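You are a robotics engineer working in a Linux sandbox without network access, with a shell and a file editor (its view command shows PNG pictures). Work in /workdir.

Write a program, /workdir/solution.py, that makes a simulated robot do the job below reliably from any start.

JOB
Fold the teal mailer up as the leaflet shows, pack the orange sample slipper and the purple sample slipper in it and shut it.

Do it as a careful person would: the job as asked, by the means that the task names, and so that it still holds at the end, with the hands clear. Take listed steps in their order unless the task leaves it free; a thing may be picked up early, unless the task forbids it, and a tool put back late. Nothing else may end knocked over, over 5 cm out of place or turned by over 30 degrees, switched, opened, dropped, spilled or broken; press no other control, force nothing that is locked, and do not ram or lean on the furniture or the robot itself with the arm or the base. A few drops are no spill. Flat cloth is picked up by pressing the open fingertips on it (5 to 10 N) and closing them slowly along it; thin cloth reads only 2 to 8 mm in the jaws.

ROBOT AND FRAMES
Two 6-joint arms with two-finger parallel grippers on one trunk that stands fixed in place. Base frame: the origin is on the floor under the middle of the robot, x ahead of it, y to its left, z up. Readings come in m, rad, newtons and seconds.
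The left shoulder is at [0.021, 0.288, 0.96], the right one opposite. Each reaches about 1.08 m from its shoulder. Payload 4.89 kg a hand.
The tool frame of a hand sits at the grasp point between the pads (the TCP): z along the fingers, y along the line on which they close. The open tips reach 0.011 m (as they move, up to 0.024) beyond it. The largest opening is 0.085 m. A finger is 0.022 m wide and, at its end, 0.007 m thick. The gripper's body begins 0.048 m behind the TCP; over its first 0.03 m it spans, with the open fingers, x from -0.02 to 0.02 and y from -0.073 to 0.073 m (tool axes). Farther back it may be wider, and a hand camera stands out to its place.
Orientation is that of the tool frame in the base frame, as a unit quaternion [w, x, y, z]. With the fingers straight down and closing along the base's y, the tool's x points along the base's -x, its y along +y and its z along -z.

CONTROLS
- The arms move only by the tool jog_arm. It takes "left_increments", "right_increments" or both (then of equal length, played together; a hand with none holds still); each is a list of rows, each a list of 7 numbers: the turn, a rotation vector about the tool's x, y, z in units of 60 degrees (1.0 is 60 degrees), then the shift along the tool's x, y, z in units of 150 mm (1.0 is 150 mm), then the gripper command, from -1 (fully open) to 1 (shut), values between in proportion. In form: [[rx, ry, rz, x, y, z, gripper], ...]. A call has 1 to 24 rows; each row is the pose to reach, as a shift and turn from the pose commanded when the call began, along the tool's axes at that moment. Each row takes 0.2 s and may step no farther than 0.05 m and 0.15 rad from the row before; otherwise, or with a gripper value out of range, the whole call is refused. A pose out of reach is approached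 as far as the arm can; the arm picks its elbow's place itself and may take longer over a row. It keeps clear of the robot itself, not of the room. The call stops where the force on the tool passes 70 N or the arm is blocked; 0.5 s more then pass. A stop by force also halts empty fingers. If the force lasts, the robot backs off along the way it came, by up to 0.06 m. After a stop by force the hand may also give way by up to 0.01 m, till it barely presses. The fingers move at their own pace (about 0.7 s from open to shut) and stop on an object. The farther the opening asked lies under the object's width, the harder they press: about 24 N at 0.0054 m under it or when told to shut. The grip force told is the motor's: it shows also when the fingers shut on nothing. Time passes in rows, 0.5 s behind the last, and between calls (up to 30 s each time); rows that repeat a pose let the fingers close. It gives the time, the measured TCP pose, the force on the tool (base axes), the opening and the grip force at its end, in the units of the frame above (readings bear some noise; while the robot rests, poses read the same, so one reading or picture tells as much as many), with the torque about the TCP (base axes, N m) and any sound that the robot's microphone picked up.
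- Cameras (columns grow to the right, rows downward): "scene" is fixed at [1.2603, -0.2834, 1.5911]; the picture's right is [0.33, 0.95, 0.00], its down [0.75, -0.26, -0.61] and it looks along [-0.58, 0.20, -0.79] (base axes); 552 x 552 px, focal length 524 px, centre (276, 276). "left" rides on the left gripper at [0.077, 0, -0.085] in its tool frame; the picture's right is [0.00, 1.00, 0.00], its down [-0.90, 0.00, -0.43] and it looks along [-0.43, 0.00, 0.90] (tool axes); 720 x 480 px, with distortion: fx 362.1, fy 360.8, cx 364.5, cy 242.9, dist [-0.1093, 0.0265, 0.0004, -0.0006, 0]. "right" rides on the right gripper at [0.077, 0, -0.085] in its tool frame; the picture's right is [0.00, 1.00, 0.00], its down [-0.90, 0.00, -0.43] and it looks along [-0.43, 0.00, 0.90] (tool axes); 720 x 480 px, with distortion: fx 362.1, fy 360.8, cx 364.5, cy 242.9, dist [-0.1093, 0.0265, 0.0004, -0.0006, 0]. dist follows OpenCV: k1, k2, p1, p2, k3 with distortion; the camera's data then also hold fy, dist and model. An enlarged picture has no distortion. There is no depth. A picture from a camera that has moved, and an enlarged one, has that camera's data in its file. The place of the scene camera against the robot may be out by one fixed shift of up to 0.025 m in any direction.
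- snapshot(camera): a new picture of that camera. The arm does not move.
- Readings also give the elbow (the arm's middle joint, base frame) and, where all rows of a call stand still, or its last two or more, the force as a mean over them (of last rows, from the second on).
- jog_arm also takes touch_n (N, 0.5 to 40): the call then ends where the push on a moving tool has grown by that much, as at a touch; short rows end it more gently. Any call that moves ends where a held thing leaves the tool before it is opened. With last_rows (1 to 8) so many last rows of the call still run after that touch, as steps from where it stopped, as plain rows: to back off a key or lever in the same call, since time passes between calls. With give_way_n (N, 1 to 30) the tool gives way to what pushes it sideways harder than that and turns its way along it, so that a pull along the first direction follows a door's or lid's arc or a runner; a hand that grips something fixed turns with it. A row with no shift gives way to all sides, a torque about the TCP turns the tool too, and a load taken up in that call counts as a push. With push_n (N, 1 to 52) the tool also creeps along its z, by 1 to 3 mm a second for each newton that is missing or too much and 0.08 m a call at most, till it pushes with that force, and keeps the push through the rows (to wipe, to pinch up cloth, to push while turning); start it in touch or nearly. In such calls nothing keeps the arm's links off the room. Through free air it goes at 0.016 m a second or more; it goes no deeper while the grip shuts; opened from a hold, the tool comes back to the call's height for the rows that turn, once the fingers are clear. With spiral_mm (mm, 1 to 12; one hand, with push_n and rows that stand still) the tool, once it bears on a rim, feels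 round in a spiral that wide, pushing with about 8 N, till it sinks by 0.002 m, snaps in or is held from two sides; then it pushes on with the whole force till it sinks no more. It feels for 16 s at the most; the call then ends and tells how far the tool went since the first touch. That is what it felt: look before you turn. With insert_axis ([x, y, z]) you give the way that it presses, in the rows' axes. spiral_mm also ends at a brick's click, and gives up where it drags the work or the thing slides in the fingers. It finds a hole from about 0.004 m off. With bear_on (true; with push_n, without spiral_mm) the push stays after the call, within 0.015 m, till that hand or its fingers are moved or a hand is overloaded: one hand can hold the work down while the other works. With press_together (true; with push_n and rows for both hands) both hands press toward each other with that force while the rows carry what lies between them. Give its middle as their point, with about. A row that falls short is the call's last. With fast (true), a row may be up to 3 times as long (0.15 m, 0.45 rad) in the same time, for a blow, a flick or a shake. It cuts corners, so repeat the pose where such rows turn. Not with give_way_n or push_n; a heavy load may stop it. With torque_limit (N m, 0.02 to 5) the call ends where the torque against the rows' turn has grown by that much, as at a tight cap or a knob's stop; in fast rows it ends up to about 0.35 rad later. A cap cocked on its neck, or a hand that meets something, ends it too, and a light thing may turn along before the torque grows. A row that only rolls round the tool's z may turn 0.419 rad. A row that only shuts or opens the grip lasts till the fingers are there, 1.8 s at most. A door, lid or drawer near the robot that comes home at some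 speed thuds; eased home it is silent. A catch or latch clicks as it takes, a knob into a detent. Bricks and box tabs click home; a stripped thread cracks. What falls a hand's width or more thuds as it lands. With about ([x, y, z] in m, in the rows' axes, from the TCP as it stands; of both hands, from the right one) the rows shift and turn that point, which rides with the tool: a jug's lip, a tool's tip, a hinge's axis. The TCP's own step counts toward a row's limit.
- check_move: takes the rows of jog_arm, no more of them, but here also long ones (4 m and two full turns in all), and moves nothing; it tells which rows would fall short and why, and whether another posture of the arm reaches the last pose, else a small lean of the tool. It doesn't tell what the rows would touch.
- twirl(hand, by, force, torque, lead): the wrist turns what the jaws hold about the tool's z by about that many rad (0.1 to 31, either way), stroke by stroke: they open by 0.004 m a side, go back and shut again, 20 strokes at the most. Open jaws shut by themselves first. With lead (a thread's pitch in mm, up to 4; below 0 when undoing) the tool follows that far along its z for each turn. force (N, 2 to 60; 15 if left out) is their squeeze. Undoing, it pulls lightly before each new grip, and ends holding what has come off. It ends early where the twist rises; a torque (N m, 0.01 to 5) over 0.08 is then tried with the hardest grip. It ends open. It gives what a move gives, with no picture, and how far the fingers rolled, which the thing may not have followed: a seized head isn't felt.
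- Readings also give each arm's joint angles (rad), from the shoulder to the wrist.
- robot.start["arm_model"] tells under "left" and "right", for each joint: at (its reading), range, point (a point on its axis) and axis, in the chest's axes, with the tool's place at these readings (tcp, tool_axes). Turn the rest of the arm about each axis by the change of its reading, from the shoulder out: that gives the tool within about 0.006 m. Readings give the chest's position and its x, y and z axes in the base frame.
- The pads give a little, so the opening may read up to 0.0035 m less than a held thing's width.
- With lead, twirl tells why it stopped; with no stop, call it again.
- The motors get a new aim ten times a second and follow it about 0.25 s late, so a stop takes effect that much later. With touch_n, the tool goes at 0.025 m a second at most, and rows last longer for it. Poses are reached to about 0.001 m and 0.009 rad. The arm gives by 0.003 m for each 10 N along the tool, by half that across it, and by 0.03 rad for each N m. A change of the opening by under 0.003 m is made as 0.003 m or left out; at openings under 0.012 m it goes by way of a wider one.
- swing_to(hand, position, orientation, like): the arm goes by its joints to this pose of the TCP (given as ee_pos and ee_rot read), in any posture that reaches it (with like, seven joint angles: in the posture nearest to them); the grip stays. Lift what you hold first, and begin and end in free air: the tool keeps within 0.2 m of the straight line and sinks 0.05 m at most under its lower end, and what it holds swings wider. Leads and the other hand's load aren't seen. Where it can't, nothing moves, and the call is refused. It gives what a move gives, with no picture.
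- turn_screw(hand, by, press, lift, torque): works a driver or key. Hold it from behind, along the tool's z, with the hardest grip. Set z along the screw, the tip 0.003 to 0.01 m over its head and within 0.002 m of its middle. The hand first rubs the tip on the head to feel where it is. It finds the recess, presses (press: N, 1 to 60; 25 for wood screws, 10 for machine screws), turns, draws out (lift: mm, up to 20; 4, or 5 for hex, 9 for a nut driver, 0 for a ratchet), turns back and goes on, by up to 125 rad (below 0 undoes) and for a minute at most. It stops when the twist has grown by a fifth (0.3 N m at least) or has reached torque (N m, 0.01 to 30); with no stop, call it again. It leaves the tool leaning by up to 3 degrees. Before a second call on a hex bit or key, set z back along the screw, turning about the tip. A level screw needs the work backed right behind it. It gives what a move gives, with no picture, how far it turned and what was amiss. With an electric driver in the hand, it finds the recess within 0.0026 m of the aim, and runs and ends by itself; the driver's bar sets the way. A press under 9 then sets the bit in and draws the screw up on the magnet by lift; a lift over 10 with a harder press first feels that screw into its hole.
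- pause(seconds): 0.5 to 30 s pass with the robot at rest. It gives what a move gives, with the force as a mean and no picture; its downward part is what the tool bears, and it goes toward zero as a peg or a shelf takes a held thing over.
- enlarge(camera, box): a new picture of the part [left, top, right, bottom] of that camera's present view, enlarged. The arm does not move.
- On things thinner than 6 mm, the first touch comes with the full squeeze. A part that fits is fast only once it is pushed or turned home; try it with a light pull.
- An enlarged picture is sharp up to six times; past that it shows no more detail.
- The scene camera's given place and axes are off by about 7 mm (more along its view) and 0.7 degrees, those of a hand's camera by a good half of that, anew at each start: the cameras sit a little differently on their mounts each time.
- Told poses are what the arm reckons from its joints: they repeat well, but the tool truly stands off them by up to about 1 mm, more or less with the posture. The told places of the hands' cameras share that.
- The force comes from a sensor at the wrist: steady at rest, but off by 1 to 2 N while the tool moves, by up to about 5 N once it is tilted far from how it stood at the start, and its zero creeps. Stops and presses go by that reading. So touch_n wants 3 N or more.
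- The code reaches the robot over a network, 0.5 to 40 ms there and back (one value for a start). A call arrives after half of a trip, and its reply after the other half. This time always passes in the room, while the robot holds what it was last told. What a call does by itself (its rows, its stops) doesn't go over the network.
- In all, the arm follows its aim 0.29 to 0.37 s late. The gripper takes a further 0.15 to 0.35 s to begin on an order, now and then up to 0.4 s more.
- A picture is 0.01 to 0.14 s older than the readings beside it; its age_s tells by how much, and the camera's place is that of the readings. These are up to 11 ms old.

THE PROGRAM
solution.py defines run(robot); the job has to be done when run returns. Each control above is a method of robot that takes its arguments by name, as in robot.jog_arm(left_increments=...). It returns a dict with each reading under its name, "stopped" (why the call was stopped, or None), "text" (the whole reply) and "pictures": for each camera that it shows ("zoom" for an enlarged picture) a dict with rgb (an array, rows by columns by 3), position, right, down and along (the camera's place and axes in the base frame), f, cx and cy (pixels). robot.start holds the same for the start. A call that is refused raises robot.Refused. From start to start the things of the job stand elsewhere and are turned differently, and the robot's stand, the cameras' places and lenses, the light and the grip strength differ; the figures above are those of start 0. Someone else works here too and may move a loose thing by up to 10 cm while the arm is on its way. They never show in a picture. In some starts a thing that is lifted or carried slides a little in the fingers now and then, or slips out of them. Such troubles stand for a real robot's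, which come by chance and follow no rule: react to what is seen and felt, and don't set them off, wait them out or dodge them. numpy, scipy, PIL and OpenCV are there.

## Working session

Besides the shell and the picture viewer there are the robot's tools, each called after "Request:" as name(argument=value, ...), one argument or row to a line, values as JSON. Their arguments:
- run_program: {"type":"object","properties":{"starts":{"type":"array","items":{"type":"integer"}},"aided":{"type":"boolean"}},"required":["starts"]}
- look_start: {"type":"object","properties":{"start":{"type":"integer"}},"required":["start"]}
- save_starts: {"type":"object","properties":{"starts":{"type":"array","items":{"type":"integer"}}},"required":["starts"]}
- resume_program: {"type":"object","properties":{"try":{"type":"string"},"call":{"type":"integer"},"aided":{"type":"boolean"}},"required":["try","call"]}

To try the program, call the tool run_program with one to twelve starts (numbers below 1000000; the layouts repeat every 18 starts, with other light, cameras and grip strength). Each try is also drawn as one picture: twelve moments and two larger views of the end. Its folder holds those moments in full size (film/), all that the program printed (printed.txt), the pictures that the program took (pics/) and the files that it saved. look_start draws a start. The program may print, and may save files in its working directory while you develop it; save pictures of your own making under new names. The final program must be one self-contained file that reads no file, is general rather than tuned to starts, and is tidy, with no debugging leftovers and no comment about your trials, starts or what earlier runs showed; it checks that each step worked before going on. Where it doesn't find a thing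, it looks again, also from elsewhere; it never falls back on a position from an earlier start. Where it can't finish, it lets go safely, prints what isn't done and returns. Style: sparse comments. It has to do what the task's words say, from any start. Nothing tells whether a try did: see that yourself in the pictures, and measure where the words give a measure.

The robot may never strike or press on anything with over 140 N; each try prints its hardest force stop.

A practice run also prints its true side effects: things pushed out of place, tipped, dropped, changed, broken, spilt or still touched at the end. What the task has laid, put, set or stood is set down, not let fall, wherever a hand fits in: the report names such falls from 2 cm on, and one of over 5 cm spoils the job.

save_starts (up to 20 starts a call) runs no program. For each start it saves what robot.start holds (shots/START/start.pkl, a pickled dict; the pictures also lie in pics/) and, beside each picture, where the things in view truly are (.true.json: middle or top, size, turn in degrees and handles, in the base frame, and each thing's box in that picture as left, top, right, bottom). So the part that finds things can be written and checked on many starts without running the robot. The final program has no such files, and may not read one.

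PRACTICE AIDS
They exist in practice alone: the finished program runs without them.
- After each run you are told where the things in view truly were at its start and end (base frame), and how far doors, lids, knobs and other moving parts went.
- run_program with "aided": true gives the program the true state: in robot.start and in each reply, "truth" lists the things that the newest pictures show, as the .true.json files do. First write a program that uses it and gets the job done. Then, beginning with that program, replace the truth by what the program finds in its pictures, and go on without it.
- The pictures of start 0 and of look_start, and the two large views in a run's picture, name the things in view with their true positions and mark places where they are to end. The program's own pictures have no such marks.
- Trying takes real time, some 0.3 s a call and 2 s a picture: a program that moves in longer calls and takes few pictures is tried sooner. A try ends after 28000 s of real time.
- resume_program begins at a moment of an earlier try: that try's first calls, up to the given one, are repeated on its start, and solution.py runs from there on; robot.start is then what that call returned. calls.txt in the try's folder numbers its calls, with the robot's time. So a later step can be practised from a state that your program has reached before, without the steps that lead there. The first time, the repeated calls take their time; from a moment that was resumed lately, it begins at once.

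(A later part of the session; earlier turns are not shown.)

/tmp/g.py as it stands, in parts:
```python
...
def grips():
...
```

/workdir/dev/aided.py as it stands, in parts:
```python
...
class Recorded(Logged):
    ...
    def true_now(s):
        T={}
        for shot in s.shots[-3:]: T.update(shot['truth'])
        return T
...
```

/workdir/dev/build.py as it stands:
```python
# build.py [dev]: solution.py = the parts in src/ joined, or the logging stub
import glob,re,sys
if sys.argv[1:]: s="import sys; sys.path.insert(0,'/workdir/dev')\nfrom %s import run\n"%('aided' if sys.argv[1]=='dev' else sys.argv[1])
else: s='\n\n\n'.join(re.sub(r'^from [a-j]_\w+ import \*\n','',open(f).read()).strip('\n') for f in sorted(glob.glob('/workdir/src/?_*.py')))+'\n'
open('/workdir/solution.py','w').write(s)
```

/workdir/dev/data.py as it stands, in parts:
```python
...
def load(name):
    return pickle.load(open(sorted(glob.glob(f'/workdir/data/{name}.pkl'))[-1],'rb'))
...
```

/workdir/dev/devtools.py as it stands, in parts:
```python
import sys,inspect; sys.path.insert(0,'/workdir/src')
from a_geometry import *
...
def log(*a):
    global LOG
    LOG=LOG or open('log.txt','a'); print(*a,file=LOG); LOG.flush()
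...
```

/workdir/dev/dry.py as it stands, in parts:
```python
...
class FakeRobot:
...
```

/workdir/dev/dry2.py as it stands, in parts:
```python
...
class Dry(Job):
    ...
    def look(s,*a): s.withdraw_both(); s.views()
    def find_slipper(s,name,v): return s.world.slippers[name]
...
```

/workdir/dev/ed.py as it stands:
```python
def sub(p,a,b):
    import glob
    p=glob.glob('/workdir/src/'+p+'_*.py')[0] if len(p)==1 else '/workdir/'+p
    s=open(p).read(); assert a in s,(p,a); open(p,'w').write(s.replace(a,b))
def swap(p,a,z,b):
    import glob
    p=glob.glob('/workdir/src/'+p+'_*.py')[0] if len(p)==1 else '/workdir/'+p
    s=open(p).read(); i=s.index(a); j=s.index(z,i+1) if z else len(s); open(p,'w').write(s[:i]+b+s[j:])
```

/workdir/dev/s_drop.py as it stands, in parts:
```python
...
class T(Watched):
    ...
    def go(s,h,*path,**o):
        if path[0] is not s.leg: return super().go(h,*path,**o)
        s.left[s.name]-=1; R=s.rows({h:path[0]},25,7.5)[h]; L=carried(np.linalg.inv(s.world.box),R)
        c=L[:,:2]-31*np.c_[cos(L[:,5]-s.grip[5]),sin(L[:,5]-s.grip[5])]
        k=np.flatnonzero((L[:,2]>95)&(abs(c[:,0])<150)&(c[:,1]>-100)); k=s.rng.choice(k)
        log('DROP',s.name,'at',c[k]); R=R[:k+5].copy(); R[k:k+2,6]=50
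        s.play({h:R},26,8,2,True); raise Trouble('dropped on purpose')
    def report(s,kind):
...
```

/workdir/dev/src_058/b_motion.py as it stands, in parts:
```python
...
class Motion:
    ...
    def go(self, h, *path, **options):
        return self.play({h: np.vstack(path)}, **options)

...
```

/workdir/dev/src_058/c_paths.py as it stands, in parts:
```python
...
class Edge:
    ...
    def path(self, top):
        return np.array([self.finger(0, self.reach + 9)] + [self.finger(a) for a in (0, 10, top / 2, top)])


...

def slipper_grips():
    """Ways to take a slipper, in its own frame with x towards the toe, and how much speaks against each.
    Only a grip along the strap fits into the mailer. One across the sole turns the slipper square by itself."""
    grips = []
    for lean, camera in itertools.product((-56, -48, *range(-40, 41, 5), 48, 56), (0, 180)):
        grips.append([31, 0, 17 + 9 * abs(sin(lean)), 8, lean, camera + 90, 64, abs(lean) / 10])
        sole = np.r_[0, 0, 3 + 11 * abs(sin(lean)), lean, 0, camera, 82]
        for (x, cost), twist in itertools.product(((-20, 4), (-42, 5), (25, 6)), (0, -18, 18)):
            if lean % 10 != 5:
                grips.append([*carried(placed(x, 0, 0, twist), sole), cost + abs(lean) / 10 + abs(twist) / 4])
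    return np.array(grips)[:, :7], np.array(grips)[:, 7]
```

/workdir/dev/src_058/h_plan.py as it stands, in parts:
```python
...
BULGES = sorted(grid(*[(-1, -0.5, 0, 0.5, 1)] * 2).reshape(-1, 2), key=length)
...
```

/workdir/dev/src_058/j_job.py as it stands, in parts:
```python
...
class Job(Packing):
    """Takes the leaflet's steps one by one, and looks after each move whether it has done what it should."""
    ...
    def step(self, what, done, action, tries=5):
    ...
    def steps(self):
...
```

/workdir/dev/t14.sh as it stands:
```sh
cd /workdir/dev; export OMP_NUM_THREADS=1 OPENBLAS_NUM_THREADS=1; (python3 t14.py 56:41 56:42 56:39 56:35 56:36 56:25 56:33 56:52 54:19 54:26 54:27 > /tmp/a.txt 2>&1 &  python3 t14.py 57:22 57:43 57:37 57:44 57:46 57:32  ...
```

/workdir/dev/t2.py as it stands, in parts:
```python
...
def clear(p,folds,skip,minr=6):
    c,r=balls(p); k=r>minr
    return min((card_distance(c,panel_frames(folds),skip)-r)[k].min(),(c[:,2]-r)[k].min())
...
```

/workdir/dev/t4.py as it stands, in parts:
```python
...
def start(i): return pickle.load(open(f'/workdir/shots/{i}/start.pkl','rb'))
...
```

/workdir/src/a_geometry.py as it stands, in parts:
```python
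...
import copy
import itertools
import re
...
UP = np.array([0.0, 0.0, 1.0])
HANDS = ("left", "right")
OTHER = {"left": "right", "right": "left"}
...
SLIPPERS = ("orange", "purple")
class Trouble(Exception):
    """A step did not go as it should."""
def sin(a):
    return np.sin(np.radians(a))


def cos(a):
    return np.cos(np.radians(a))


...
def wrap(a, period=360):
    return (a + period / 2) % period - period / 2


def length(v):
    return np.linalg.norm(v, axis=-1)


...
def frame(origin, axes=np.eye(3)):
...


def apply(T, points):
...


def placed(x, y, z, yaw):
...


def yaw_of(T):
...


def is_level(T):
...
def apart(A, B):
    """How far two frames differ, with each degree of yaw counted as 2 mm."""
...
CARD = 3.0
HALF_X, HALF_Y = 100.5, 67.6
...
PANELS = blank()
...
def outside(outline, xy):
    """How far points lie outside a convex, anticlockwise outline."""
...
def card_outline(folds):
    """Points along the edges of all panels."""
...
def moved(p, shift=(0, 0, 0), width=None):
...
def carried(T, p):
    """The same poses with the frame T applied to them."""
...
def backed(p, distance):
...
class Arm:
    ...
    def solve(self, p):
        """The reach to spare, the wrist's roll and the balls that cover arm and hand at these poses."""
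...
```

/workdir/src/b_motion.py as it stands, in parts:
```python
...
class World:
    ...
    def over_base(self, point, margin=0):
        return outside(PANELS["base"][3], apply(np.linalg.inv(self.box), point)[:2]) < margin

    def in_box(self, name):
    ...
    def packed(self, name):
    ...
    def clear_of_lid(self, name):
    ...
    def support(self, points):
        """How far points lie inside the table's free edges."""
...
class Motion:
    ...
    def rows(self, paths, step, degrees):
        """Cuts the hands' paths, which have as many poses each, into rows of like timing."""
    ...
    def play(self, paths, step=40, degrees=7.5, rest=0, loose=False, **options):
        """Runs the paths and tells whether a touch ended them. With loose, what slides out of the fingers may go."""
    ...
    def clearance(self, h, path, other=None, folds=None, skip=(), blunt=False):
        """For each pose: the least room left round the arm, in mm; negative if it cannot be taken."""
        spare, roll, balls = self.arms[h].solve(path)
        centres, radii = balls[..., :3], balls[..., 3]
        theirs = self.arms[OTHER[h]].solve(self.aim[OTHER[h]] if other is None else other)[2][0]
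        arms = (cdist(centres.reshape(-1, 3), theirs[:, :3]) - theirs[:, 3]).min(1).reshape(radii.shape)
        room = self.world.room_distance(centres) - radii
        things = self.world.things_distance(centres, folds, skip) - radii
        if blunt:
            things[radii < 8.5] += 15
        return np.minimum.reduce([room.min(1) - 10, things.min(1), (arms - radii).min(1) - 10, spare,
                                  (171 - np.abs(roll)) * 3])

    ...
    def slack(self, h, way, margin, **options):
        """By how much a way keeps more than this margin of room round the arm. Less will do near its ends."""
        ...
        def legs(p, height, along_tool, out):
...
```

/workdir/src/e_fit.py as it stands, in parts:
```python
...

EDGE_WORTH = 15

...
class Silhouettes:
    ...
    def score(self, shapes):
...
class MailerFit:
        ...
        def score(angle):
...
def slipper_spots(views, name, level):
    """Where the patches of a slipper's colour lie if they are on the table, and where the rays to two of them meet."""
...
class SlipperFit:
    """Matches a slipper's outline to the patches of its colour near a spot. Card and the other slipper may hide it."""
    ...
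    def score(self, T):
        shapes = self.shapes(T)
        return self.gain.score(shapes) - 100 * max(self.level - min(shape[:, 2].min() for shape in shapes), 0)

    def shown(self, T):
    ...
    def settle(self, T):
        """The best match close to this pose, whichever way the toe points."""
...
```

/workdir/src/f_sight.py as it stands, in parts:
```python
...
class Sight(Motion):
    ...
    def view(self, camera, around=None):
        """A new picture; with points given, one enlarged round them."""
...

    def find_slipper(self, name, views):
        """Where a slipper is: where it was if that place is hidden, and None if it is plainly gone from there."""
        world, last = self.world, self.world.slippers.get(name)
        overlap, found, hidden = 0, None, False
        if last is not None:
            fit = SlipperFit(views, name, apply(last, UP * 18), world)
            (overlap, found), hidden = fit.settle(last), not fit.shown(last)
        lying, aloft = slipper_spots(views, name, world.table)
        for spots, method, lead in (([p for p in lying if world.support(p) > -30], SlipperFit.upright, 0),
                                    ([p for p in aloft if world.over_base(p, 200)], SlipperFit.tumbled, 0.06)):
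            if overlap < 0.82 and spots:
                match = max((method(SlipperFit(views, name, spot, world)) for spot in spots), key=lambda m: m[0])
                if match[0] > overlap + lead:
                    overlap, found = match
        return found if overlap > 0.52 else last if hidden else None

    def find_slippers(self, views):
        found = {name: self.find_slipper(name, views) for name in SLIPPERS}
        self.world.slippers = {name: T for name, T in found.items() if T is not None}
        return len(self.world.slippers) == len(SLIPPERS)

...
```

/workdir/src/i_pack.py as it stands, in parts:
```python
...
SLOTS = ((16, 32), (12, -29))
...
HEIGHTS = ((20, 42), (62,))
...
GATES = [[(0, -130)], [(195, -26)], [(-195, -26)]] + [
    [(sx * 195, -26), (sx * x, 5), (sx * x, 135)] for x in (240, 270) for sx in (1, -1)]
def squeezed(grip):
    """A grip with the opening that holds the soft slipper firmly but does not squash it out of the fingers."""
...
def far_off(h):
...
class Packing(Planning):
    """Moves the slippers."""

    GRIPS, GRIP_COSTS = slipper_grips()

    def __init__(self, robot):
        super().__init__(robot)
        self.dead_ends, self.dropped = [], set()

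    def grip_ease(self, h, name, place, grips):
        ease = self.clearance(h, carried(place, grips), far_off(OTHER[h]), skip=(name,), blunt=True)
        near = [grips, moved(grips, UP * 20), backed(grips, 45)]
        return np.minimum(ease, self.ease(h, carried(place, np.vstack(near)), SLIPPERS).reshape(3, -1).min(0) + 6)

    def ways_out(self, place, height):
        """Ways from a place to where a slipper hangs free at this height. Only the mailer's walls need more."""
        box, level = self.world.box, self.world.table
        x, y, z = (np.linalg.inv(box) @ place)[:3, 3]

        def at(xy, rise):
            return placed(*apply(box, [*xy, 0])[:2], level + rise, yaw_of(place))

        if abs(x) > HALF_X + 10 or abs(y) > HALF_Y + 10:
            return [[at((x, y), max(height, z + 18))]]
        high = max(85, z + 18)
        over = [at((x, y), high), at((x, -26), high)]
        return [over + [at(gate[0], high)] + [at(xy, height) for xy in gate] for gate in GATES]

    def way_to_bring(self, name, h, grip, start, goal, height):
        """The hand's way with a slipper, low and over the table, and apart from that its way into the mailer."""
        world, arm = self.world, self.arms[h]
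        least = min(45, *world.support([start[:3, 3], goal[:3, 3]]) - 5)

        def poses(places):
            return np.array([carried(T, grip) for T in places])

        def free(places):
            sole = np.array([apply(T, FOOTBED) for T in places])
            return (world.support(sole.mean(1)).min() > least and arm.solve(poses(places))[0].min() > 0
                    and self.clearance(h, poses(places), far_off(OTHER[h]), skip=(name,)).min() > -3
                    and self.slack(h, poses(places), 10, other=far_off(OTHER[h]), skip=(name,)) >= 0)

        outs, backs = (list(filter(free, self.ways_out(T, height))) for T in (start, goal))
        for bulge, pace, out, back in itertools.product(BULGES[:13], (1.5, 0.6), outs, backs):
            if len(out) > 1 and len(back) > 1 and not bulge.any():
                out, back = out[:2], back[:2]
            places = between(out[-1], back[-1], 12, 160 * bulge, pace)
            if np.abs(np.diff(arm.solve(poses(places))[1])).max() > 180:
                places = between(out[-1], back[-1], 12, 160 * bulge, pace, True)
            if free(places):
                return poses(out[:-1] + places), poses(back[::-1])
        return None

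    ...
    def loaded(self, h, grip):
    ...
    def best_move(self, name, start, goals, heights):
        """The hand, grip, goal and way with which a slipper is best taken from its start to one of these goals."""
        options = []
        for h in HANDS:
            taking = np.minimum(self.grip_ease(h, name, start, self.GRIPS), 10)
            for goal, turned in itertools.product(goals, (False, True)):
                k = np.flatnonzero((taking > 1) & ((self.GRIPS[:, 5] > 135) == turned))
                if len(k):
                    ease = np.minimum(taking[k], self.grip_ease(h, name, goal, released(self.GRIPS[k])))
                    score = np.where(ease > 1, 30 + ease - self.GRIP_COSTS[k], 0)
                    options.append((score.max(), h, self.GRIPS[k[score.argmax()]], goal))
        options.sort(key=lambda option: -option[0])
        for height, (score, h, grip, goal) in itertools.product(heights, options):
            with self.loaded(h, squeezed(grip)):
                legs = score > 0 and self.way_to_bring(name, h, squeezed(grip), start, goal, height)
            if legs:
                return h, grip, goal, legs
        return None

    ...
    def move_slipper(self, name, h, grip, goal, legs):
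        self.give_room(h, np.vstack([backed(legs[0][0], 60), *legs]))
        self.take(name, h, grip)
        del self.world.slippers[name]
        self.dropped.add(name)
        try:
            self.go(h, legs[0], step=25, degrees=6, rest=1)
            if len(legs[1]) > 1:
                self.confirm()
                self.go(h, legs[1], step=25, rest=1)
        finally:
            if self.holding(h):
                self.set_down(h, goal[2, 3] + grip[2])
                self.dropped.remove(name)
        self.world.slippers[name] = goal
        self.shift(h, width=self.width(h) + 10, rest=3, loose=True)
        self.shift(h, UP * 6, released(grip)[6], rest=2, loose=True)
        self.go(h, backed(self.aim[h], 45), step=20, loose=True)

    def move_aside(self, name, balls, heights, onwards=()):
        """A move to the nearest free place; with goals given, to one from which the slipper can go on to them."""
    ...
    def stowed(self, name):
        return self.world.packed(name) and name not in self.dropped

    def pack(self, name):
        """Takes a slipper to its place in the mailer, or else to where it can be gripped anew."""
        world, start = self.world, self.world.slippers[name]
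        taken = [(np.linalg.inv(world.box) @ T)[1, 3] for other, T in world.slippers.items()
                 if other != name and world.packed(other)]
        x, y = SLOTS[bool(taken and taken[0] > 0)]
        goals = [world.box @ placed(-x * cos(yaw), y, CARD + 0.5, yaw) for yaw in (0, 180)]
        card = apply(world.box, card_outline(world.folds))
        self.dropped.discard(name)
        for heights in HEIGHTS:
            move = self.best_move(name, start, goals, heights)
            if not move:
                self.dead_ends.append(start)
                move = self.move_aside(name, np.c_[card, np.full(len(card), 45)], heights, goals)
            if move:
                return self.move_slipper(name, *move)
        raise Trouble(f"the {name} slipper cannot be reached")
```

```bash
cd /workdir/dev && cat > a.py <<'E'
from ed import *
sub('e','''        return self.gain.score(shapes) - 100 * max(self.level - min(shape[:, 2].min() for shape in shapes), 0)
''','''        sunk = max(self.level - np.vstack(shapes)[:, 2].min(), 0)
        return self.gain.score(shapes) - 100 * sunk + UPRIGHT_WORTH * T[2, 2]
''')
sub('e','EDGE_WORTH = 15','EDGE_WORTH, UPRIGHT_WORTH = 15, 150')
swap('f','    def find_slipper(self','    def find_slippers','''    def find_slipper(self, name, views):
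        """Where a slipper is: where it was if that place is hidden, and None if it is plainly gone from there."""
        world, overlap, found = self.world, 0, self.world.slippers.get(name)
        if found is not None:
            fit = SlipperFit(views, name, apply(found, UP * 18), world)
            overlap, found = fit.settle(found) if fit.shown(found) else (0.7, found)
        lying, aloft = slipper_spots(views, name, world.table)
        for spots, method, lead in (([p for p in lying if world.support(p) > -30], SlipperFit.upright, 0),
                                    ([p for p in aloft if world.over_base(p, 200)], SlipperFit.tumbled, 0.06)):
            if overlap < 0.82 and spots:
                match = max((method(SlipperFit(views, name, spot, world)) for spot in spots), key=lambda m: m[0])
                if match[0] > max(overlap + lead, 0.65):
                    overlap, found = match
        return found if overlap > 0.52 else None

''')
sub('c','''        grips.append([31, 0, 17 + 9 * abs(sin(lean)), 8, lean, camera + 90, 64, abs(lean) / 10])
''','''        for z, pitch, width, cost in ((17, 8, 64, 0), (15, 0, 60, 12), (16, -9, 58, 15))[:3 if abs(lean) < 36 else 1]:
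            grips.append([31, 0, z + 9 * abs(sin(lean)), pitch, lean, camera + 90, width, cost + abs(lean) / 10])
''')
sub('i','''        if abs(x) > HALF_X + 10 or abs(y) > HALF_Y + 10:
            return [[at((x, y), max(height, z + 18))]]
        high = max(85, z + 18)
        over = [at((x, y), high), at((x, -26), high)]
        return [over + [at(gate[0], high)] + [at(xy, height) for xy in gate] for gate in GATES]
''','''        low, high = [[at((x, y), max(height, z + 18))]], max(85, z + 18)
        if not self.world.over_base(place[:3, 3], 10 if is_level(place) else 80):
            return low
        over = [frame(UP * (high - z)) @ place, at((x, -26), high)]
        return low * int(is_level(place)) + [over + [at(gate[0], high)] + [at(xy, height) for xy in gate] for gate in GATES]
''')
sub('i','''                    and self.clearance(h, poses(places), far_off(OTHER[h]), skip=(name,)).min() > -3
''','''                    and self.clearance(h, poses(places[-1:]), far_off(OTHER[h]), skip=(name,))[0] > (-3, -9)[len(places) == 1]
''')
sub('i','''        self.dead_ends, self.dropped = [], set()''','''        self.dead_ends, self.dropped, self.retaken = [], set(), []''')
sub('i','''                self.go(h, legs[1], step=25, rest=1)''','''                self.go(h, legs[1])''')
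sub('i','''        return self.world.packed(name) and name not in self.dropped
''','''        """A slipper that fell into the mailer or lies in the lid's way is laid anew, as far as that can be done."""
        well_laid = self.world.clear_of_lid(name) and name not in self.dropped
        return self.world.packed(name) and (well_laid or self.retaken.count(name) >= 4)
''')
sub('i','''        self.dropped.discard(name)
''','''        if world.packed(name):
            goals = [min(goals, key=lambda T: apart(T, start))]
            self.retaken.append(name)
''')
E
python3 a.py && cat t10.py | head -40; cat dry2.py | head -60
```

```text
# packing only, from the saved states
from top import *
NC=6 if len(sys.argv)<2 else 3; D=pickle.load(open('packstate.pkl','rb')); ims=[]
class P(Dry):
    def move_slipper(s,name,h,grip,goal,legs): s.paths.append(np.vstack(legs)); super().move_slipper(name,h,grip,goal,legs)
for i in [int(a) for a in sys.argv[1:]] or range(18):
    R=FakeRobot(i); R.Refused=KeyError; b=P(R); b.i=i; b.calls=b.t=b.pics=0; b.notes={}; b.moves=[]; b.paths=[]; t=time.time()
    b.world.__dict__.update(D[i][0]); b.aim=D[i][1]
    try:
        for k in range(6):
            if not all(map(b.world.packed,SLIPPERS)): b.pack_next(); b.look()
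    except Trouble as e: b.moves.append(repr(e))
    print(i,*b.moves,round(time.time()-t),b.notes or '',flush=True); ims.append(draw(i,b.world,b.paths,0.25 if len(sys.argv)<2 else 0.35))
while len(ims)%NC: ims.append(ims[0]*0)
cv2.imwrite('/workdir/pics/t.png',np.vstack([np.hstack(ims[k:k+NC]) for k in range(0,len(ims),NC)]))
# kinematic dry run of the whole job: dry2.py [layouts]
from dry import *
from j_job import *
import time,traceback
CORN=pickle.load(open('/workdir/dev/corners.pkl','rb'))
class Dry(Job):
    def who(s): return '<'.join([f.function for f in inspect.stack(0)[2:12] if f.function not in ('play','go','shift','nudge','<lambda>','step','work','<module>','withdraw_both','look','route')][:2])
    def play(s,paths,step=40,degrees=7.5,rest=0,loose=False,**o):
        rows=s.rows(paths,step,degrees); s.calls+=-(-len(next(iter(rows.values())))//24); s.t+=0.2*(len(next(iter(rows.values())))+rest)+0.5
        for h,r in rows.items():
            spare,roll,b=s.arms[h].solve(r); c,rad=b[...,:3],b[...,3]
            m={'spare':spare.min()-5,'roll':173-np.abs(roll).max(),'room':(s.world.room_distance(c)-rad).min()-12,'arms':gap_between(b,s.arms[OTHER[h]].solve(s.aim[OTHER[h]])[2])-4}
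            w=s.who()
            if 'slipper' not in w: m['slipper']=(s.world.slipper_distance(c)-rad).min()+3
            for k,v in m.items():
                if v<0: s.notes[f'{w} {h[0]} {k}']=min(round(v),s.notes.get(f'{w} {h[0]} {k}',0))
            s.aim[h]=r[-1]
    def measured(s,h): return s.aim[h].copy() if hasattr(s,'aim') else super().measured(h)
    def width(s,h): return {0:3,32:35,37:42}.get(s.aim[h][6],s.aim[h][6]) if hasattr(s,'aim') else 85
    def press(s,h,p,force): s.travel(h,moved(p,UP*8)); s.go(h,p)
    def bite(s,h,touch,normal,force): s.travel(h,moved(touch,normal*7+UP*9)); s.go(h,touch); s.f=force+1; s.n=normal@s.world.box[:3,:3]; return None
    def felt(s,h,zero): return s.n*s.f*1.2+UP*s.f*0.6 if zero is None else UP*30
    def best_hold(s,*a):
        p,r=super().best_hold(*a)
        if r<3: s.notes['HOLD '+s.who()]=round(r)
        return p,r
    def view(s,*a): s.pics+=1
    def masked(s,v): return []
    def look(s,*a): s.withdraw_both(); s.views()
    def find_slipper(s,name,v): return s.world.slippers[name]
    def roll_side(s,h): super().roll_side(h); s.clicks=2
    def confirm(s,*a): pass
    def holding(s,h): return True
    def come_free(s): traceback.print_exc(limit=-4); raise SystemError
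    def survey(s,l):
        T=truths(s.i); W=s.world; W.box=true_box(T); W.leaflet=true_leaflet(T['mailer leaflet']); W.corner=CORN[s.i].copy(); W.corner[2,3]=739.5
        W.slippers={c:true_slipper(T[c+' sample slipper']) for c in SLIPPERS}; s.B0=W.box
        s.W=W.corner; W.corner=None; s.play,p=(lambda P,**k:s.aim.update({h:P[h][-1] for h in P})),s.play; s.overview(*l); W.corner=s.W; del s.play; s.round_trip()
    def carry(s,h,grip,stops): s.moves.append(f'C{h[0]}>{stops[-1][0,3]:.0f},{stops[-1][1,3]:.0f},{yaw_of(stops[-1]):.0f}'); super().carry(h,grip,stops)
    def move_slipper(s,name,h,grip,goal,legs):
        s.moves.append(f'{name[0]}{h[0]}({grip[0]:.0f},{length(grip[3:5]):.0f})>{goal[0,3]:.0f},{goal[1,3]:.0f}^{legs[0][5,2]-s.world.table-grip[2]:.0f}'); super().move_slipper(name,h,grip,goal,legs)
if __name__=='__main__':
  for i in [int(a) for a in sys.argv[1:]] or range(18):
    R=FakeRobot(i); R.Refused=KeyError; b=Dry(R); b.i=i; b.calls=b.t=b.pics=0; b.notes={}; b.moves=[]; t=time.time()
    try: print(*b.work()[:1],end="")
    except SystemError: pass
    except Trouble: traceback.print_exc(limit=-4)
    f=lambda B: f'({B[0,3]:.0f},{B[1,3]:.0f},{yaw_of(B):.0f})'
    print(i,f(b.B0),*[f(getattr(b,k)) for k in ('first_place',) if hasattr(b,k)],*b.moves,f'calls {b.calls} pics {b.pics} t {b.t:.0f} cpu {time.time()-t:.0f}',b.notes,flush=True)
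```

```bash
cd /workdir/dev && cat > t15.py <<'E'
# re-takes from odd places, dry
from dry2 import *
D=pickle.load(open('packstate.pkl','rb'))
def at(x,y,z,yaw,pitch=0,roll=0):
    R=Rotation.from_euler('ZYX',[yaw,pitch,roll],True).as_matrix(); return frame([x,y,z]-20.5*R[:,2],R)
CASES=[(-6,-40,23.5,5),(22,-33,23.5,3),(-22,36,23.5,180),(10,17,23.5,-177),(5,38,23.5,0),(0,5,23.5,35),(-72,-31,72,-2,56),(31,-28,54,-177,30),(-31,-28,54,0,30),(40,-28,54,0,-32),(150,-26,52,0,30),(-150,-26,52,0,-30),(-4,-49,32,0,0,-90),(9,-102,21,-10),(0,-130,28,0,0,90)]
class P(Dry):
    def move_slipper(s,name,h,grip,goal,legs):
        s.moves.append(f'{h[0]}{grip[0]:.0f},{grip[3]:.0f},{grip[4]:.0f}^{np.vstack(legs)[:,2].max()-s.world.table-grip[2]:.0f}'); Job.move_slipper(s,name,h,grip,goal,legs)
for i in [int(a) for a in sys.argv[1:]]:
  o=[]
  for j,c in enumerate(CASES):
    R=FakeRobot(i); R.Refused=KeyError; b=P(R); b.i=i; b.calls=b.t=b.pics=0; b.notes={}; b.moves=[]; t=time.time()
    b.world.__dict__.update(copy.deepcopy(D[i][0])); b.aim=dict(D[i][1]); b.world.slippers['orange']=b.world.box@at(*c); b.dropped.add('orange')
    try:
        for k in range(3):
            if not b.stowed('orange'): b.pack('orange'); b.look()
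    except Trouble as e: b.moves.append('X' if 'reached' in str(e) else str(e))
    o.append(f"{j}:"+'+'.join(b.moves)+(f' {time.time()-t:.0f}s' if time.time()-t>4 else '')+str(b.notes or ''))
  print(i,*o,flush=True)
E
export OMP_NUM_THREADS=1 OPENBLAS_NUM_THREADS=1; python3 t15.py 4 1 0 > /tmp/a.txt 2>&1 & python3 t15.py 15 7 10; wait; cat /tmp/a.txt
```

```text
15 0:l-20,-19,-6^85+l31,8,25^85{'move_slipper<move_slipper l spare': 0} 1:X 23s 2:X 22s 3:l31,8,35^21 4:l31,-9,-25^21 5:l31,-9,-20^85 6:l-20,0,0^100+l31,8,25^85{'move_slipper<move_slipper l spare': 0} 7:l-42,30,0^105+l31,8,-25^85 6s 8:l31,0,-20^85 9:l31,8,-25^98 10:X 51s 11:l31,8,-20^98 12:X 28s 13:l31,8,-25^85 14:X 32s
7 0:l-20,-19,-6^85+l31,8,25^85 1:X 25s 2:X 27s 3:l31,8,35^21 4:l31,-9,-25^21 5:l31,-9,-20^85 6:l-20,0,0^100+l31,8,25^85 7:l-20,-10,0^94+l31,8,25^85 8:l31,0,-20^85 9:l31,8,-25^98 10:X 51s 11:l31,8,-25^98 12:X 27s 13:l31,8,-25^85 14:X 30s
10 0:l-20,-19,-6^85+l31,8,-25^85 1:X 24s 2:X 25s 3:l31,8,35^21 4:l31,-9,-25^21 5:l31,-9,-20^85 6:l-20,0,0^100+l31,8,25^85 7:l-20,-10,0^94+l31,8,-25^85 8:l31,0,-20^85 9:l31,8,-25^98 10:r31,8,-25^85 11:l31,8,-25^98 12:X 25s 13:l31,8,-25^85 14:X 30s
4 0:l-20,-19,-6^85+l31,8,-20^85{'move_slipper<move_slipper l arms': -2, 'travel<withdraw l arms': -2} 1:X 23s 2:X 22s 3:l31,8,35^21 4:l31,-9,-25^21 5:l31,-9,-20^85 6:l-20,0,0^100+l31,8,25^85 7:l-20,-10,0^94+l31,8,-20^85 8:l31,0,-20^85 9:l31,8,-25^98 10:X 46s 11:l31,8,-25^98 12:X 29s 13:l31,8,-25^85 14:X 31s
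1 0:r-20,-19,-6^85+r31,8,-25^85 1:X 25s 2:X 28s 3:l31,8,35^21 4:l31,-9,-25^21 5:l31,-9,-20^21 6:r31,8,0^85+the right hand has no room at its goal 12s 7:r-20,-10,0^94+r31,8,-25^85 8:r31,0,-20^85 9:r31,8,-25^98 10:r31,8,-25^85 11:X 54s 12:X 28s 13:r31,8,0^20+r31,8,20^85 14:X 26s
0 0:l-20,-19,-6^85+l31,8,-20^85 1:X 25s 2:X 25s 3:l31,8,35^21 4:l31,-9,-25^21 5:l31,-9,-20^85 6:l-20,0,0^100+r31,8,25^85 7:l-42,0,0^106+l31,8,-20^85 8:l31,0,-20^85 9:l31,8,-25^98 10:X 43s 11:l31,8,-25^98 12:X 22s 13:l31,8,-25^85 14:X 26s
```

```bash
cd /workdir/dev && cat > t16.py <<'E'
import sys; sys.argv=sys.argv[:1]
from t15 import *
i=7; R=FakeRobot(i); b=P(R); b.world.__dict__.update(copy.deepcopy(D[i][0])); b.aim=dict(D[i][1]); print({k:round(v) for k,v in b.world.folds.items() if k in('front','back','lid','tuck','left wing')})
for j in (0,1,2):
    T=b.world.slippers['orange']=b.world.box@at(*CASES[j])
    for pitch,w in ((8,64),(0,60),(-9,58),(-18,58)):
        G=np.array([[31,0,16+9*abs(sin(l)),pitch,l,c,w] for c in (90,270) for l in range(-30,31,10)])
        print(j,pitch,b.grip_ease('left','orange',T,G).round().astype(int))
E
python3 t16.py; grep -h "^LOOK" /workdir/runs/056_start*/log.txt | grep "rI:[89]" | grep -v "W:[89]" | sed -E 's/.* (F:[^ ]+) (B:[^ ]+)( Lid:[^ ]+)?( Tk:[^ ]+)?.*/\2\3\4/' | awk 'NR%5==0' | tr '\n' ';'
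```

```text
{'front': 90, 'back': 92, 'lid': 0, 'tuck': 0, 'left wing': 0}
0 8 [ -6  -9  -5  -7 -25 -38 -43  -6  -9  -5  -5  -4 -38 -43]
0 0 [ -9  -9  -2  -6 -25 -34 -43  -9  -9  -2   4   5 -34 -43]
0 -9 [ -9  -8  -2  -4 -23 -34 -42  -9  -8  -2   5   9 -34 -42]
0 -18 [ -9  -7  -2  -3 -22 -33 -38  -9  -7  -2   5  11 -33 -38]
1 8 [ -9  -9  -9 -13 -21 -32 -38  -9  -9  -9  -9  -9 -32 -38]
1 0 [ -8  -8  -8 -12 -22 -35 -38  -8  -8  -8  -7  -7 -35 -38]
1 -9 [ -6  -1   0 -11 -23 -38 -40  -6  -1   0  -1   0 -38 -40]
1 -18 [ -8  -1   6 -10 -24 -42 -43  -8  -1   6   7   2 -42 -43]
2 8 [-10 -24 -42 -21 -17  -9  -8 -19 -24 -42 -21 -13 -18 -11]
2 0 [-10 -23 -42 -21 -17  -7  -7 -18 -23 -42 -21 -13 -18 -10]
2 -9 [-10 -23 -42 -21 -17  -1  -3 -18 -23 -42 -21 -13 -18 -10]
2 -18 [-10 -24 -41 -23 -17   3   3 -19 -24 -41 -23 -13 -18 -11]
B:92;B:92;B:89;B:91;B:92;B:92 Lid:-3;B:91;B:90;B:91;
```

```bash
cd /workdir/dev && cat > a.py <<'E'
from ed import *
sub('c','(16, -9, 58, 15)','(17, -11, 58, 15)')
sub('i','''        ease = self.clearance(h, carried(place, grips), far_off(OTHER[h]), skip=(name,), blunt=True)
        near = [grips, moved(grips, UP * 20), backed(grips, 45)]
        return np.minimum(ease, self.ease(h, carried(place, np.vstack(near)), SLIPPERS).reshape(3, -1).min(0) + 6)
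''','''        poses = carried(place, grips)
        ease = self.clearance(h, poses, far_off(OTHER[h]), skip=(name, "base"), blunt=True)
        near = np.vstack([poses, moved(poses, UP * 20), backed(poses, 45)])
        return np.minimum(ease, self.ease(h, near, SLIPPERS).reshape(3, -1).min(0) + 6)
''')
sub('b','''            things[radii < 8.5] += 15
''','''            things[(radii < 8.5) & (centres[..., 2] < self.world.table + 30)] += 15
''')
sub('i','''        x, y = SLOTS[bool(taken and taken[0] > 0)]
        goals = [world.box @ placed(-x * cos(yaw), y, CARD + 0.5, yaw) for yaw in (0, 180)]
''','''        slots = [SLOTS[int(taken[0] > 0)]] if taken else SLOTS[:1 + world.packed(name)]
        goals = [world.box @ placed(-x * cos(yaw), y, CARD + 0.5, yaw) for x, y in slots for yaw in (0, 180)]
''')
sub('i','''        taken = [(np.linalg.inv(world.box) @ T)[1, 3] for other, T in world.slippers.items()
                 if other != name and world.packed(other)]
''','''        taken = [world.in_box(other)[:, 1].mean() for other in SLIPPERS if other != name and world.packed(other)]
''')
E
python3 a.py; cat > t16.py <<'E'
import sys; sys.argv=sys.argv[:1]
from t15 import *
i=7; R=FakeRobot(i); b=P(R); b.world.__dict__.update(copy.deepcopy(D[i][0])); b.aim=dict(D[i][1]); W=b.world
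for j in (10,14):
    T=W.slippers['orange']=W.box@at(*CASES[j]); print('support',W.support(T[:3,3]))
    for h in HANDS:
        e=b.grip_ease(h,'orange',T,b.GRIPS); k=np.flatnonzero(e>1); print(j,h,len(k))
        for g in b.GRIPS[k[np.argsort(b.GRIP_COSTS[k])]][:3]:
            with b.loaded(h,squeezed(g)):
                o=[]
                for way in b.ways_out(T,20)[:3]:
                    p=np.array([carried(S,squeezed(g)) for S in way]); o.append((round(b.clearance(h,p[-1:],far_off(OTHER[h]),skip=('orange',))[0]),np.round(b.slack(h,p,10,other=far_off(OTHER[h]),skip=('orange',))).item()))
                print(g,o)
E
python3 t16.py
```

```text
support 33.38537084371259
10 left 96
[-20.   0.   3.   0.   0. 180.  82.] [(10, 3.0), (20, 3.0), (20, 3.0)]
[-20.   0.   3.   0.   0.   0.  82.] [(10, 3.0), (20, 3.0), (20, 3.0)]
[-20.    0.    4.9 -10.    0.  180.   82. ] [(11, 3.0), (20, 7.0), (20, 7.0)]
10 right 178
[ 31.   0.  17.   8.   0. 270.  64.] [(20, 7.0), (20, 7.0), (11, 3.0)]
[ 31.    0.   17.8   8.   -5.  270.   64. ] [(20, 7.0), (20, 7.0), (12, 3.0)]
[ 31.    0.   17.8   8.    5.  270.   64. ] [(20, 7.0), (20, 7.0), (8, 0.0)]
support 141.00411627879384
14 left 2
[31.   0.  24.5  8.  56.  90.  64. ] [(-47, -23.0), (-101, -13.0), (-20, -53.0)]
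[ 31.    0.   24.5   8.   56.  270.   64. ] [(-47, -23.0), (-101, -13.0), (-20, -53.0)]
14 right 4
[31.   0.  23.7  8.  48.  90.  64. ] [(-42, -25.0), (-24, -inf), (-28, -52.0)]
[ 31.    0.   23.7   8.   48.  270.   64. ] [(-42, -25.0), (20, -52.0), (-28, -52.0)]
[31.   0.  24.5  8.  56.  90.  64. ] [(-46, -23.0), (-22, -inf), (-20, -53.0)]
```

```bash
cd /workdir/dev && cat > resume.py <<'E'
# resume.py RUN START: lists the looks (call numbers); resumed(robot,cls,run,start,k) rebuilds the job there
from aided import *
import glob
def folder(run,start): return sorted(glob.glob(f'/workdir/data/{int(run):03d}_start{start}'))[-1]
class Proxy:
    def __init__(s,robot,start): s._r=robot; s.start=start
    def __getattr__(s,k): return getattr(s._r,k)
def resumed(robot,cls,run,start,k):
    d=folder(run,start); b=cls(Proxy(robot,pickle.load(open(d+'/start.pkl','rb')))); D=pickle.load(open(f'{d}/{k}.pkl','rb'))
    b.world.__dict__.update(D['after']); b.aim=D['aim']; b.__dict__.update(D['job']); b.n=D['n']; b.reading=D['shots'][-1]['reading']
    for n,c in b.cameras.items(): c.seat=D['seats'][n]
    b.scene=b.view('scene'); return b
if __name__=='__main__':
    d=folder(*sys.argv[1:3]); o=[]
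    for k in range(len(glob.glob(d+'/*.pkl'))-1):
        D=pickle.load(open(f'{d}/{k}.pkl','rb')); F=D['after']['folds']
        if D['kind']=='look': o.append(f"{k}@{D['n']}"+'s'*int(F['left inner']>80)+'s'*int(F['right inner']>80)+'w'*int(F['left wing']>80)+'w'*int(F['right wing']>80))
    print(*o)
E
cat > s_redrop.py <<'E'
from resume import *
import json
CFG=json.load(open('/workdir/dev/redrop.json'))
class T(Watched):
    leg=None; drop=None
    def move_slipper(s,name,h,grip,goal,legs):
        s.leg=legs[1] if len(legs[1])>3 and s.drop is not None else None; s.name,s.grip=name,grip
        log('MOVE',name,h,grip,'to',(np.linalg.inv(s.world.box)@goal)[:2,3],len(legs[1]))
        super().move_slipper(name,h,grip,goal,legs)
    def go(s,h,*path,**o):
        if path[0] is not s.leg: return super().go(h,*path,**o)
        R=s.rows({h:path[0]},10,7.5)[h]; L=carried(np.linalg.inv(s.world.box),R); c=L[:,:2]-31*np.c_[cos(L[:,5]-s.grip[5]),sin(L[:,5]-s.grip[5])]
        k=np.flatnonzero((L[:,2]>95)&(abs(c[:,0])<150)&(c[:,1]>-100)); k=k[round(min(s.drop,1)*(len(k)-1))]; down=max(s.drop-1,0)*100; s.drop=None
        log('DROP',s.name,'at',c[k],down); end=moved(R[k],-UP*down)
        s.play({h:np.vstack([R[k::-3][::-1],end,moved(end,width=54)])},40,8,3,True); raise Trouble('dropped on purpose')
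    def report(s,kind):
        if kind=='LOOK':
            for c in SLIPPERS:
                t=s.true_now().get(c+' sample slipper'); Bi=np.linalg.inv(s.world.box)
                if t and c==getattr(s,'name',c):
                    p=apply(Bi,np.array(t['centre'])*1000); m=s.world.slippers.get(c)
                    if length(p)<200: log(f'  TRUE{s.k}',p.round(),round(wrap(t['yaw']+90-yaw_of(s.world.box))),'tilt',t['tilt'],'seen',*([None] if m is None else [apply(Bi@m,UP*20.5).round(),Rotation.from_matrix((Bi@m)[:3,:3]).as_euler('ZYX',True).round()]),'box',s.world.box[:2,3].round())
def run(robot):
    b=resumed(robot,T,*CFG['from']); W=b.world
    try:
        for name,drops in CFG['drops'].items():
            for i,d in enumerate(drops):
                if i:
                    card=apply(W.box,card_outline(W.folds)); goals=[W.box@placed(-x*cos(a),y,3.5,a) for x,y in SLOTS for a in (0,180)]; b.drop=None
                    if not b.step('out',lambda:not W.over_base(W.slippers[name][:3,3],40),lambda:b.move_slipper(name,*b.move_aside(name,np.c_[card,np.full(len(card),45)],HEIGHTS[0],goals)),2): return log('STUCK')
                b.drop=d; b.retaken.clear(); b.dead_ends.clear()
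                log('RESULT',b.step('pack',lambda:b.stowed(name),lambda:b.pack(name),7),len(b.retaken),name in b.dropped)
        if CFG.get('finish'): log('FINISH',all(b.step(*st) for st in list(b.steps())[-4:]))
    except Exception as e: log('FAILED',traceback.format_exc())
E
cat > r.sh <<'E'
grep -hE "^(DROP|MOVE |  TRUE|RESULT|TROUBLE|STUCK|FINISH|FAILED|[A-Za-z]*Error)" $(ls -d /workdir/runs/$1_* | tail -1)/log.txt | grep -v "on purpose" | sed -E 's/ +/ /g; s/\. / /g; s/\.\]/]/g; s/\[ /[/g; s/; the c.*//' | cut -c1-140
E
python3 resume.py 56 41; python3 resume.py 56 36; python3 resume.py 56 52; sed -n '316,322p' ../runs/056_start41/calls.txt;  export OMP_NUM_THREADS=1 OPENBLAS_NUM_THREADS=1; python3 t10.py 0 1 2 3 4 5 6 7 8 > /tmp/a.txt 2>&1 & python3 t10.py 9 10 11 12 13 14 15 16 17; wait; cat /tmp/a.txt
```

```text
2@28 4@45 6@82 7@94 9@129 11@155 13@174 15@194 17@214 19@268s 21@320ss 24@345ss 26@364ss 29@387ss 31@405ssw 33@422ssww 35@457ssww
2@30 4@47 6@82 7@94 9@129 11@154 13@174 15@194 17@211 19@264s 21@316ss 23@335ss 26@354ss 28@371ss 31@393ss 33@410ss 35@429ss 38@453ss 40@471ssw 42@490ssww 44@525ssww
2@28 4@46 6@82 7@94 9@130 11@155 13@175 15@195 17@213 19@266s 21@318ss 24@343ss 27@365ss 29@383ssw 31@402ssww 33@437ssww
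316 564.5 s jog_arm
317 568.9 s jog_arm
318 568.9 s snapshot
319 569.0 s snapshot
320 569.0 s enlarge
321 575.3 s jog_arm
322 576.4 s jog_arm
9 ol(31,26)>540,69^20 pl(31,41)>854,332^20 pl(31,8)>479,65^20 2 
10 ol(31,22)>540,32^20 pr(-20,0)>818,-190^20 pl(31,9)>479,4^42 183 
11 ol(31,26)>511,-35^20 pl(31,9)>450,-29^20 1 
12 ol(31,22)>549,29^20 pl(31,22)>488,25^20 3 {'take<move_slipper l spare': -1}
13 ol(31,26)>532,-6^20 pl(31,26)>827,203^20 pl(31,8)>471,22^20 2 
14 ol(31,26)>525,105^20 pl(31,17)>464,77^20 0 
15 ol(31,26)>518,120^20 pl(-20,20)>853,323^20 pl(31,8)>457,92^20 1 
16 or(31,26)>542,-65^20 pl(31,17)>477,-82^20 1 
17 ol(31,26)>509,14^20 pl(31,49)>777,-92^20 pr(31,8)>448,-14^20 5 
0 or(31,26)>506,-89^20 pr(-20,20)>825,-211^20 pr(31,8)>441,-106^20 9 
1 ol(-20,0)>735,-199^20 or(31,22)>523,-168^20 pr(31,8)>464,-182^20 36 
2 ol(31,26)>545,19^20 pl(31,36)>808,159^20 pl(31,8)>484,-9^20 2 
3 ol(31,36)>477,21^20 pr(31,49)>805,130^20 pl(31,8)>416,-7^20 7 
4 ol(31,22)>530,18^20 pl(31,9)>469,-10^20 1 
5 ol(31,26)>556,43^20 pl(31,37)>807,135^20 pl(31,8)>495,39^20 3 
6 ol(31,26)>556,28^20 pr(25,40)>824,-198^20 pr(31,8)>495,0^20 9 
7 or(31,26)>554,-60^20 pr(-20,20)>796,-122^20 pr(31,13)>489,-77^20 8 
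8 ol(31,8)>720,32^20 or(31,20)>534,-69^20 pr(31,8)>473,-41^20 78 {'travel<take r spare': -2, 'take<move_slipper r spare': -2}
```

```bash
cd /workdir/dev && sed -i "s#sys.path.insert(0,'/workdir/src')#import os; sys.path.insert(0,os.environ.get('SRC','/workdir/src'))#" devtools.py && grep -n "workdir/src" *.py | cut -c1-120; export OMP_NUM_THREADS=1 OPENBLAS_NUM_THREADS=1 SRC=/workdir/dev/src_058; python3 t10.py 0 1 3 6 7 8 > /tmp/a.txt 2>&1 & python3 t10.py 9 10 11 13 17 5; wait; cat /tmp/a.txt
```

```text
build.py:4:else: s='\n\n\n'.join(re.sub(r'^from [a-j]_\w+ import \*\n','',open(f).read()).strip('\n') for f in sorted(gl
devtools.py:1:import sys,inspect; import os; sys.path.insert(0,os.environ.get('SRC','/workdir/src'))
ed.py:3:    p=glob.glob('/workdir/src/'+p+'_*.py')[0] if len(p)==1 else '/workdir/'+p
ed.py:7:    p=glob.glob('/workdir/src/'+p+'_*.py')[0] if len(p)==1 else '/workdir/'+p
t1.py:1:import pickle,sys; sys.path.insert(0,'/workdir/src')
t2.py:1:import sys; sys.path.insert(0,'/workdir/src')
9 ol(31,26)>540,69^20 pl(31,41)>854,332^20 pl(31,8)>479,65^20 1 
10 ol(31,22)>540,32^20 pr(-20,0)>818,-190^20 pl(31,9)>479,4^42 56 
11 ol(31,26)>511,-35^20 pl(31,9)>450,-29^20 1 
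13 ol(31,26)>532,-6^20 pl(31,26)>827,203^20 pl(31,8)>471,22^20 2 
17 ol(31,26)>509,14^20 pl(31,49)>777,-92^20 pr(31,8)>448,-14^20 3 
5 ol(31,26)>556,43^20 pl(-20,48)>807,135^20 pl(31,8)>495,39^20 2 {'take<move_slipper l spare': -2}
0 or(31,26)>506,-89^20 pr(-20,20)>825,-211^20 pr(31,8)>441,-106^20 3 
1 ol(-20,0)>735,-199^20 or(31,22)>523,-168^20 pr(31,8)>464,-182^20 12 
3 ol(31,36)>477,21^20 pr(31,49)>805,130^20 pl(31,8)>416,-7^20 3 
6 ol(31,26)>556,28^20 pr(25,40)>824,-198^20 pr(31,8)>495,0^20 3 
7 or(31,26)>554,-60^20 pr(-20,20)>796,-122^20 pr(31,13)>489,-77^20 4 
8 ol(31,8)>720,32^20 or(31,26)>534,-69^20 pr(31,8)>473,-41^20 25 
```

```bash
cd /workdir/dev && cat > a.py <<'E'
from ed import *
swap('c','def slipper_grips',None,'''def slipper_grips(cramped):
    """Ways to take a slipper, in its own frame with x towards the toe, and how much speaks against each.
    Only a grip along the strap fits into the mailer. One across the sole turns the slipper square by itself."""
    grips, straps = [], [(17, 8, 64, 0)] + [(15, 0, 60, 8), (17, -11, 58, 16)] * cramped
    for lean, camera in itertools.product((-56, -48, *range(-40, 41, 5), 48, 56), (0, 180)):
        for z, pitch, width, cost in straps:
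            grips.append([31, 0, z + 9 * abs(sin(lean)), pitch, lean, camera + 90, width, cost + abs(lean) / 10])
        sole = np.r_[0, 0, 3 + 11 * abs(sin(lean)), lean, 0, camera, 82]
        for (x, cost), twist in itertools.product(((-20, 4), (-42, 5), (25, 6)), (0, -18, 18)):
            if lean % 10 != 5:
                grips.append([*carried(placed(x, 0, 0, twist), sole), cost + abs(lean) / 10 + abs(twist) / 4])
    return np.array(grips)[:, :7], np.array(grips)[:, 7]
''')
sub('b','''        return outside(PANELS["base"][3], apply(np.linalg.inv(self.box), point)[:2]) < margin''','''        return bool(outside(PANELS["base"][3], apply(np.linalg.inv(self.box), point)[:2]) < margin)''')
sub('i','''    GRIPS, GRIP_COSTS = slipper_grips()

''','')
swap('i','        low, high = [[at','    def way_to_bring','''        if not self.world.over_base(place[:3, 3], 10 if is_level(place) else 80):
            return [[at((x, y), max(height, z + 18))]]
        high = max(85, z + 18)
        over = [frame(UP * (high - z)) @ place, at((x, -26), high)]
        return [over + [at(gate[0], high)] + [at(xy, height) for xy in gate] for gate in GATES]

''')
swap('i','        def free(places):','            if len(out) > 1','''        def free(places):
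            middles = np.array([T[:3, 3] for T in places])
            return (world.support(middles).min() > least and arm.solve(poses(places))[0].min() > 0
                    and self.clearance(h, poses(places), **alone)[1:].min(initial=0) > -3
                    and self.slack(h, poses(places), 10, **alone) >= 0)

        if all(is_level(T) and world.over_base(T[:3, 3]) for T in (start, goal)):
            places = [frame(UP * 18) @ T for T in (start, goal)]
            if free(places):
                return poses(places), poses(places[1:])
        outs, backs = (list(filter(free, self.ways_out(T, height))) for T in (start, goal))
        for bulge, pace, out, back in itertools.product(BULGES[:13], (1.5, 0.6), outs, backs):
''')
sub('i','''        world, arm = self.world, self.arms[h]
        least''','''        world, arm, alone = self.world, self.arms[h], {"other": far_off(OTHER[h]), "skip": (name,)}
        least''')
sub('i','''        options = []
        for h in HANDS:
            taking''','''        (grips, costs), options = slipper_grips(self.world.over_base(start[:3, 3])), []
        for h in HANDS:
            taking''')
sub('i','self.GRIPS','grips'); sub('i','self.GRIP_COSTS','costs')
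sub('c','def slipper_grips(','@functools.cache\ndef slipper_grips(')
sub('a','import itertools','import functools\nimport itertools')
E
python3 a.py; export OMP_NUM_THREADS=1 OPENBLAS_NUM_THREADS=1; (python3 t10.py 0 1 3 6 7 8; python3 t15.py 4 1) > /tmp/a.txt 2>&1 & python3 t10.py 9 10 11 13 17 5;  python3 t15.py 5 0; wait; cat /tmp/a.txt
```

```text
9 ol(31,26)>540,69^20 pl(31,41)>854,332^20 pl(31,8)>479,65^20 1 
10 ol(31,22)>540,32^20 pr(-20,0)>818,-190^20 pl(31,9)>479,4^42 50 
11 ol(31,26)>511,-35^20 pl(31,9)>450,-29^20 0 
13 ol(31,26)>532,-6^20 pl(31,26)>827,203^20 pl(31,8)>471,22^20 2 
17 ol(31,26)>509,14^20 pl(31,49)>777,-92^20 pr(31,8)>448,-14^20 3 
5 ol(31,26)>556,43^20 pl(-20,48)>807,135^20 pl(31,8)>495,39^20 2 {'take<move_slipper l spare': -2}
5 0:l31,0,0^22 1:l31,-11,0^22 2:X 21s 3:l31,0,20^21 4:l31,-11,-25^21 5:l31,0,-20^21 6:r31,8,0^85+the right hand has no room at its goal 7:l31,0,0^85+l31,8,25^85 8:l31,0,-20^85 9:l31,8,-25^98 10:r31,8,-25^85 11:l31,8,-25^98 12:X 16s 13:l31,8,-25^85 14:X 21s
0 0:l31,0,0^22 1:l31,-11,0^22 2:X 21s 3:l31,0,20^21 4:l31,-11,-25^21 5:l31,0,-20^21 6:r31,8,0^85+the right hand has no room at its goal 7:l31,0,0^85+l31,8,-20^85 8:l31,0,-20^85 9:l31,8,-25^98 10:r31,8,0^85+l31,8,-20^85 11:l31,8,-25^98 12:X 17s 13:l31,8,-25^85 14:X 19s
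0 or(31,26)>506,-89^20 pr(-20,20)>825,-211^20 pr(31,8)>441,-106^20 3 
1 ol(-20,0)>735,-199^20 or(31,22)>523,-168^20 pr(31,8)>464,-182^20 11 
3 ol(31,36)>477,21^20 pr(31,49)>805,130^20 pl(31,8)>416,-7^20 3 
6 ol(31,26)>556,28^20 pr(25,40)>824,-198^20 pr(31,8)>495,0^20 3 
7 or(31,26)>554,-60^20 pr(-20,20)>796,-122^20 pr(31,13)>489,-77^20 4 
8 ol(31,8)>720,32^20 or(31,26)>534,-69^20 pr(31,8)>473,-41^20 25 
4 0:l31,0,0^22 1:l31,-11,0^22 2:X 22s 3:l31,0,20^21 4:l31,-11,-25^21 5:l31,0,-20^21 6:r31,8,0^85+the right hand has no room at its goal 7:l31,0,0^85+l31,8,-20^85 8:l31,0,-20^85 9:l31,8,-25^98 10:r31,8,-20^85 11:l31,8,-25^98 12:X 17s 13:l31,8,-25^85 14:X 22s
1 0:l31,0,0^22 1:l31,-11,0^22 2:X 20s 3:l31,0,20^21 4:l31,-11,-25^21 5:r31,0,-20^21 6:r31,8,0^85+the right hand has no room at its goal 7:r31,0,0^85+r31,8,-25^85 8:r31,0,-20^85 9:r31,8,-25^98 10:r31,8,-25^85 11:r31,8,-25^98 12:X 17s 13:r31,8,0^20+r31,8,20^85 14:X 16s
```

```bash
cd /workdir/dev && cat > a.py <<'E'
from ed import *
swap('i','        ease = self.clearance(h, poses, far_off','    def ways_out','''        near = np.vstack([poses, backed(poses, 45), moved(poses, UP * 20)])
        room = self.clearance(h, near[:2 * len(poses)], far_off(OTHER[h]), skip=(name, "base"), blunt=True)
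        return np.r_[room, self.ease(h, near, SLIPPERS) + 6].reshape(5, -1).min(0)

''')
E
python3 a.py; echo '{"from":[56,41,21],"drops":{"orange":[1.0,1.25,0.8,0.55,0.35,0.15],"purple":[1.0,1.2,0.7,0.4]},"finish":true}' > redrop.json; python3 build.py s_redrop
```

```text
(no output)
```

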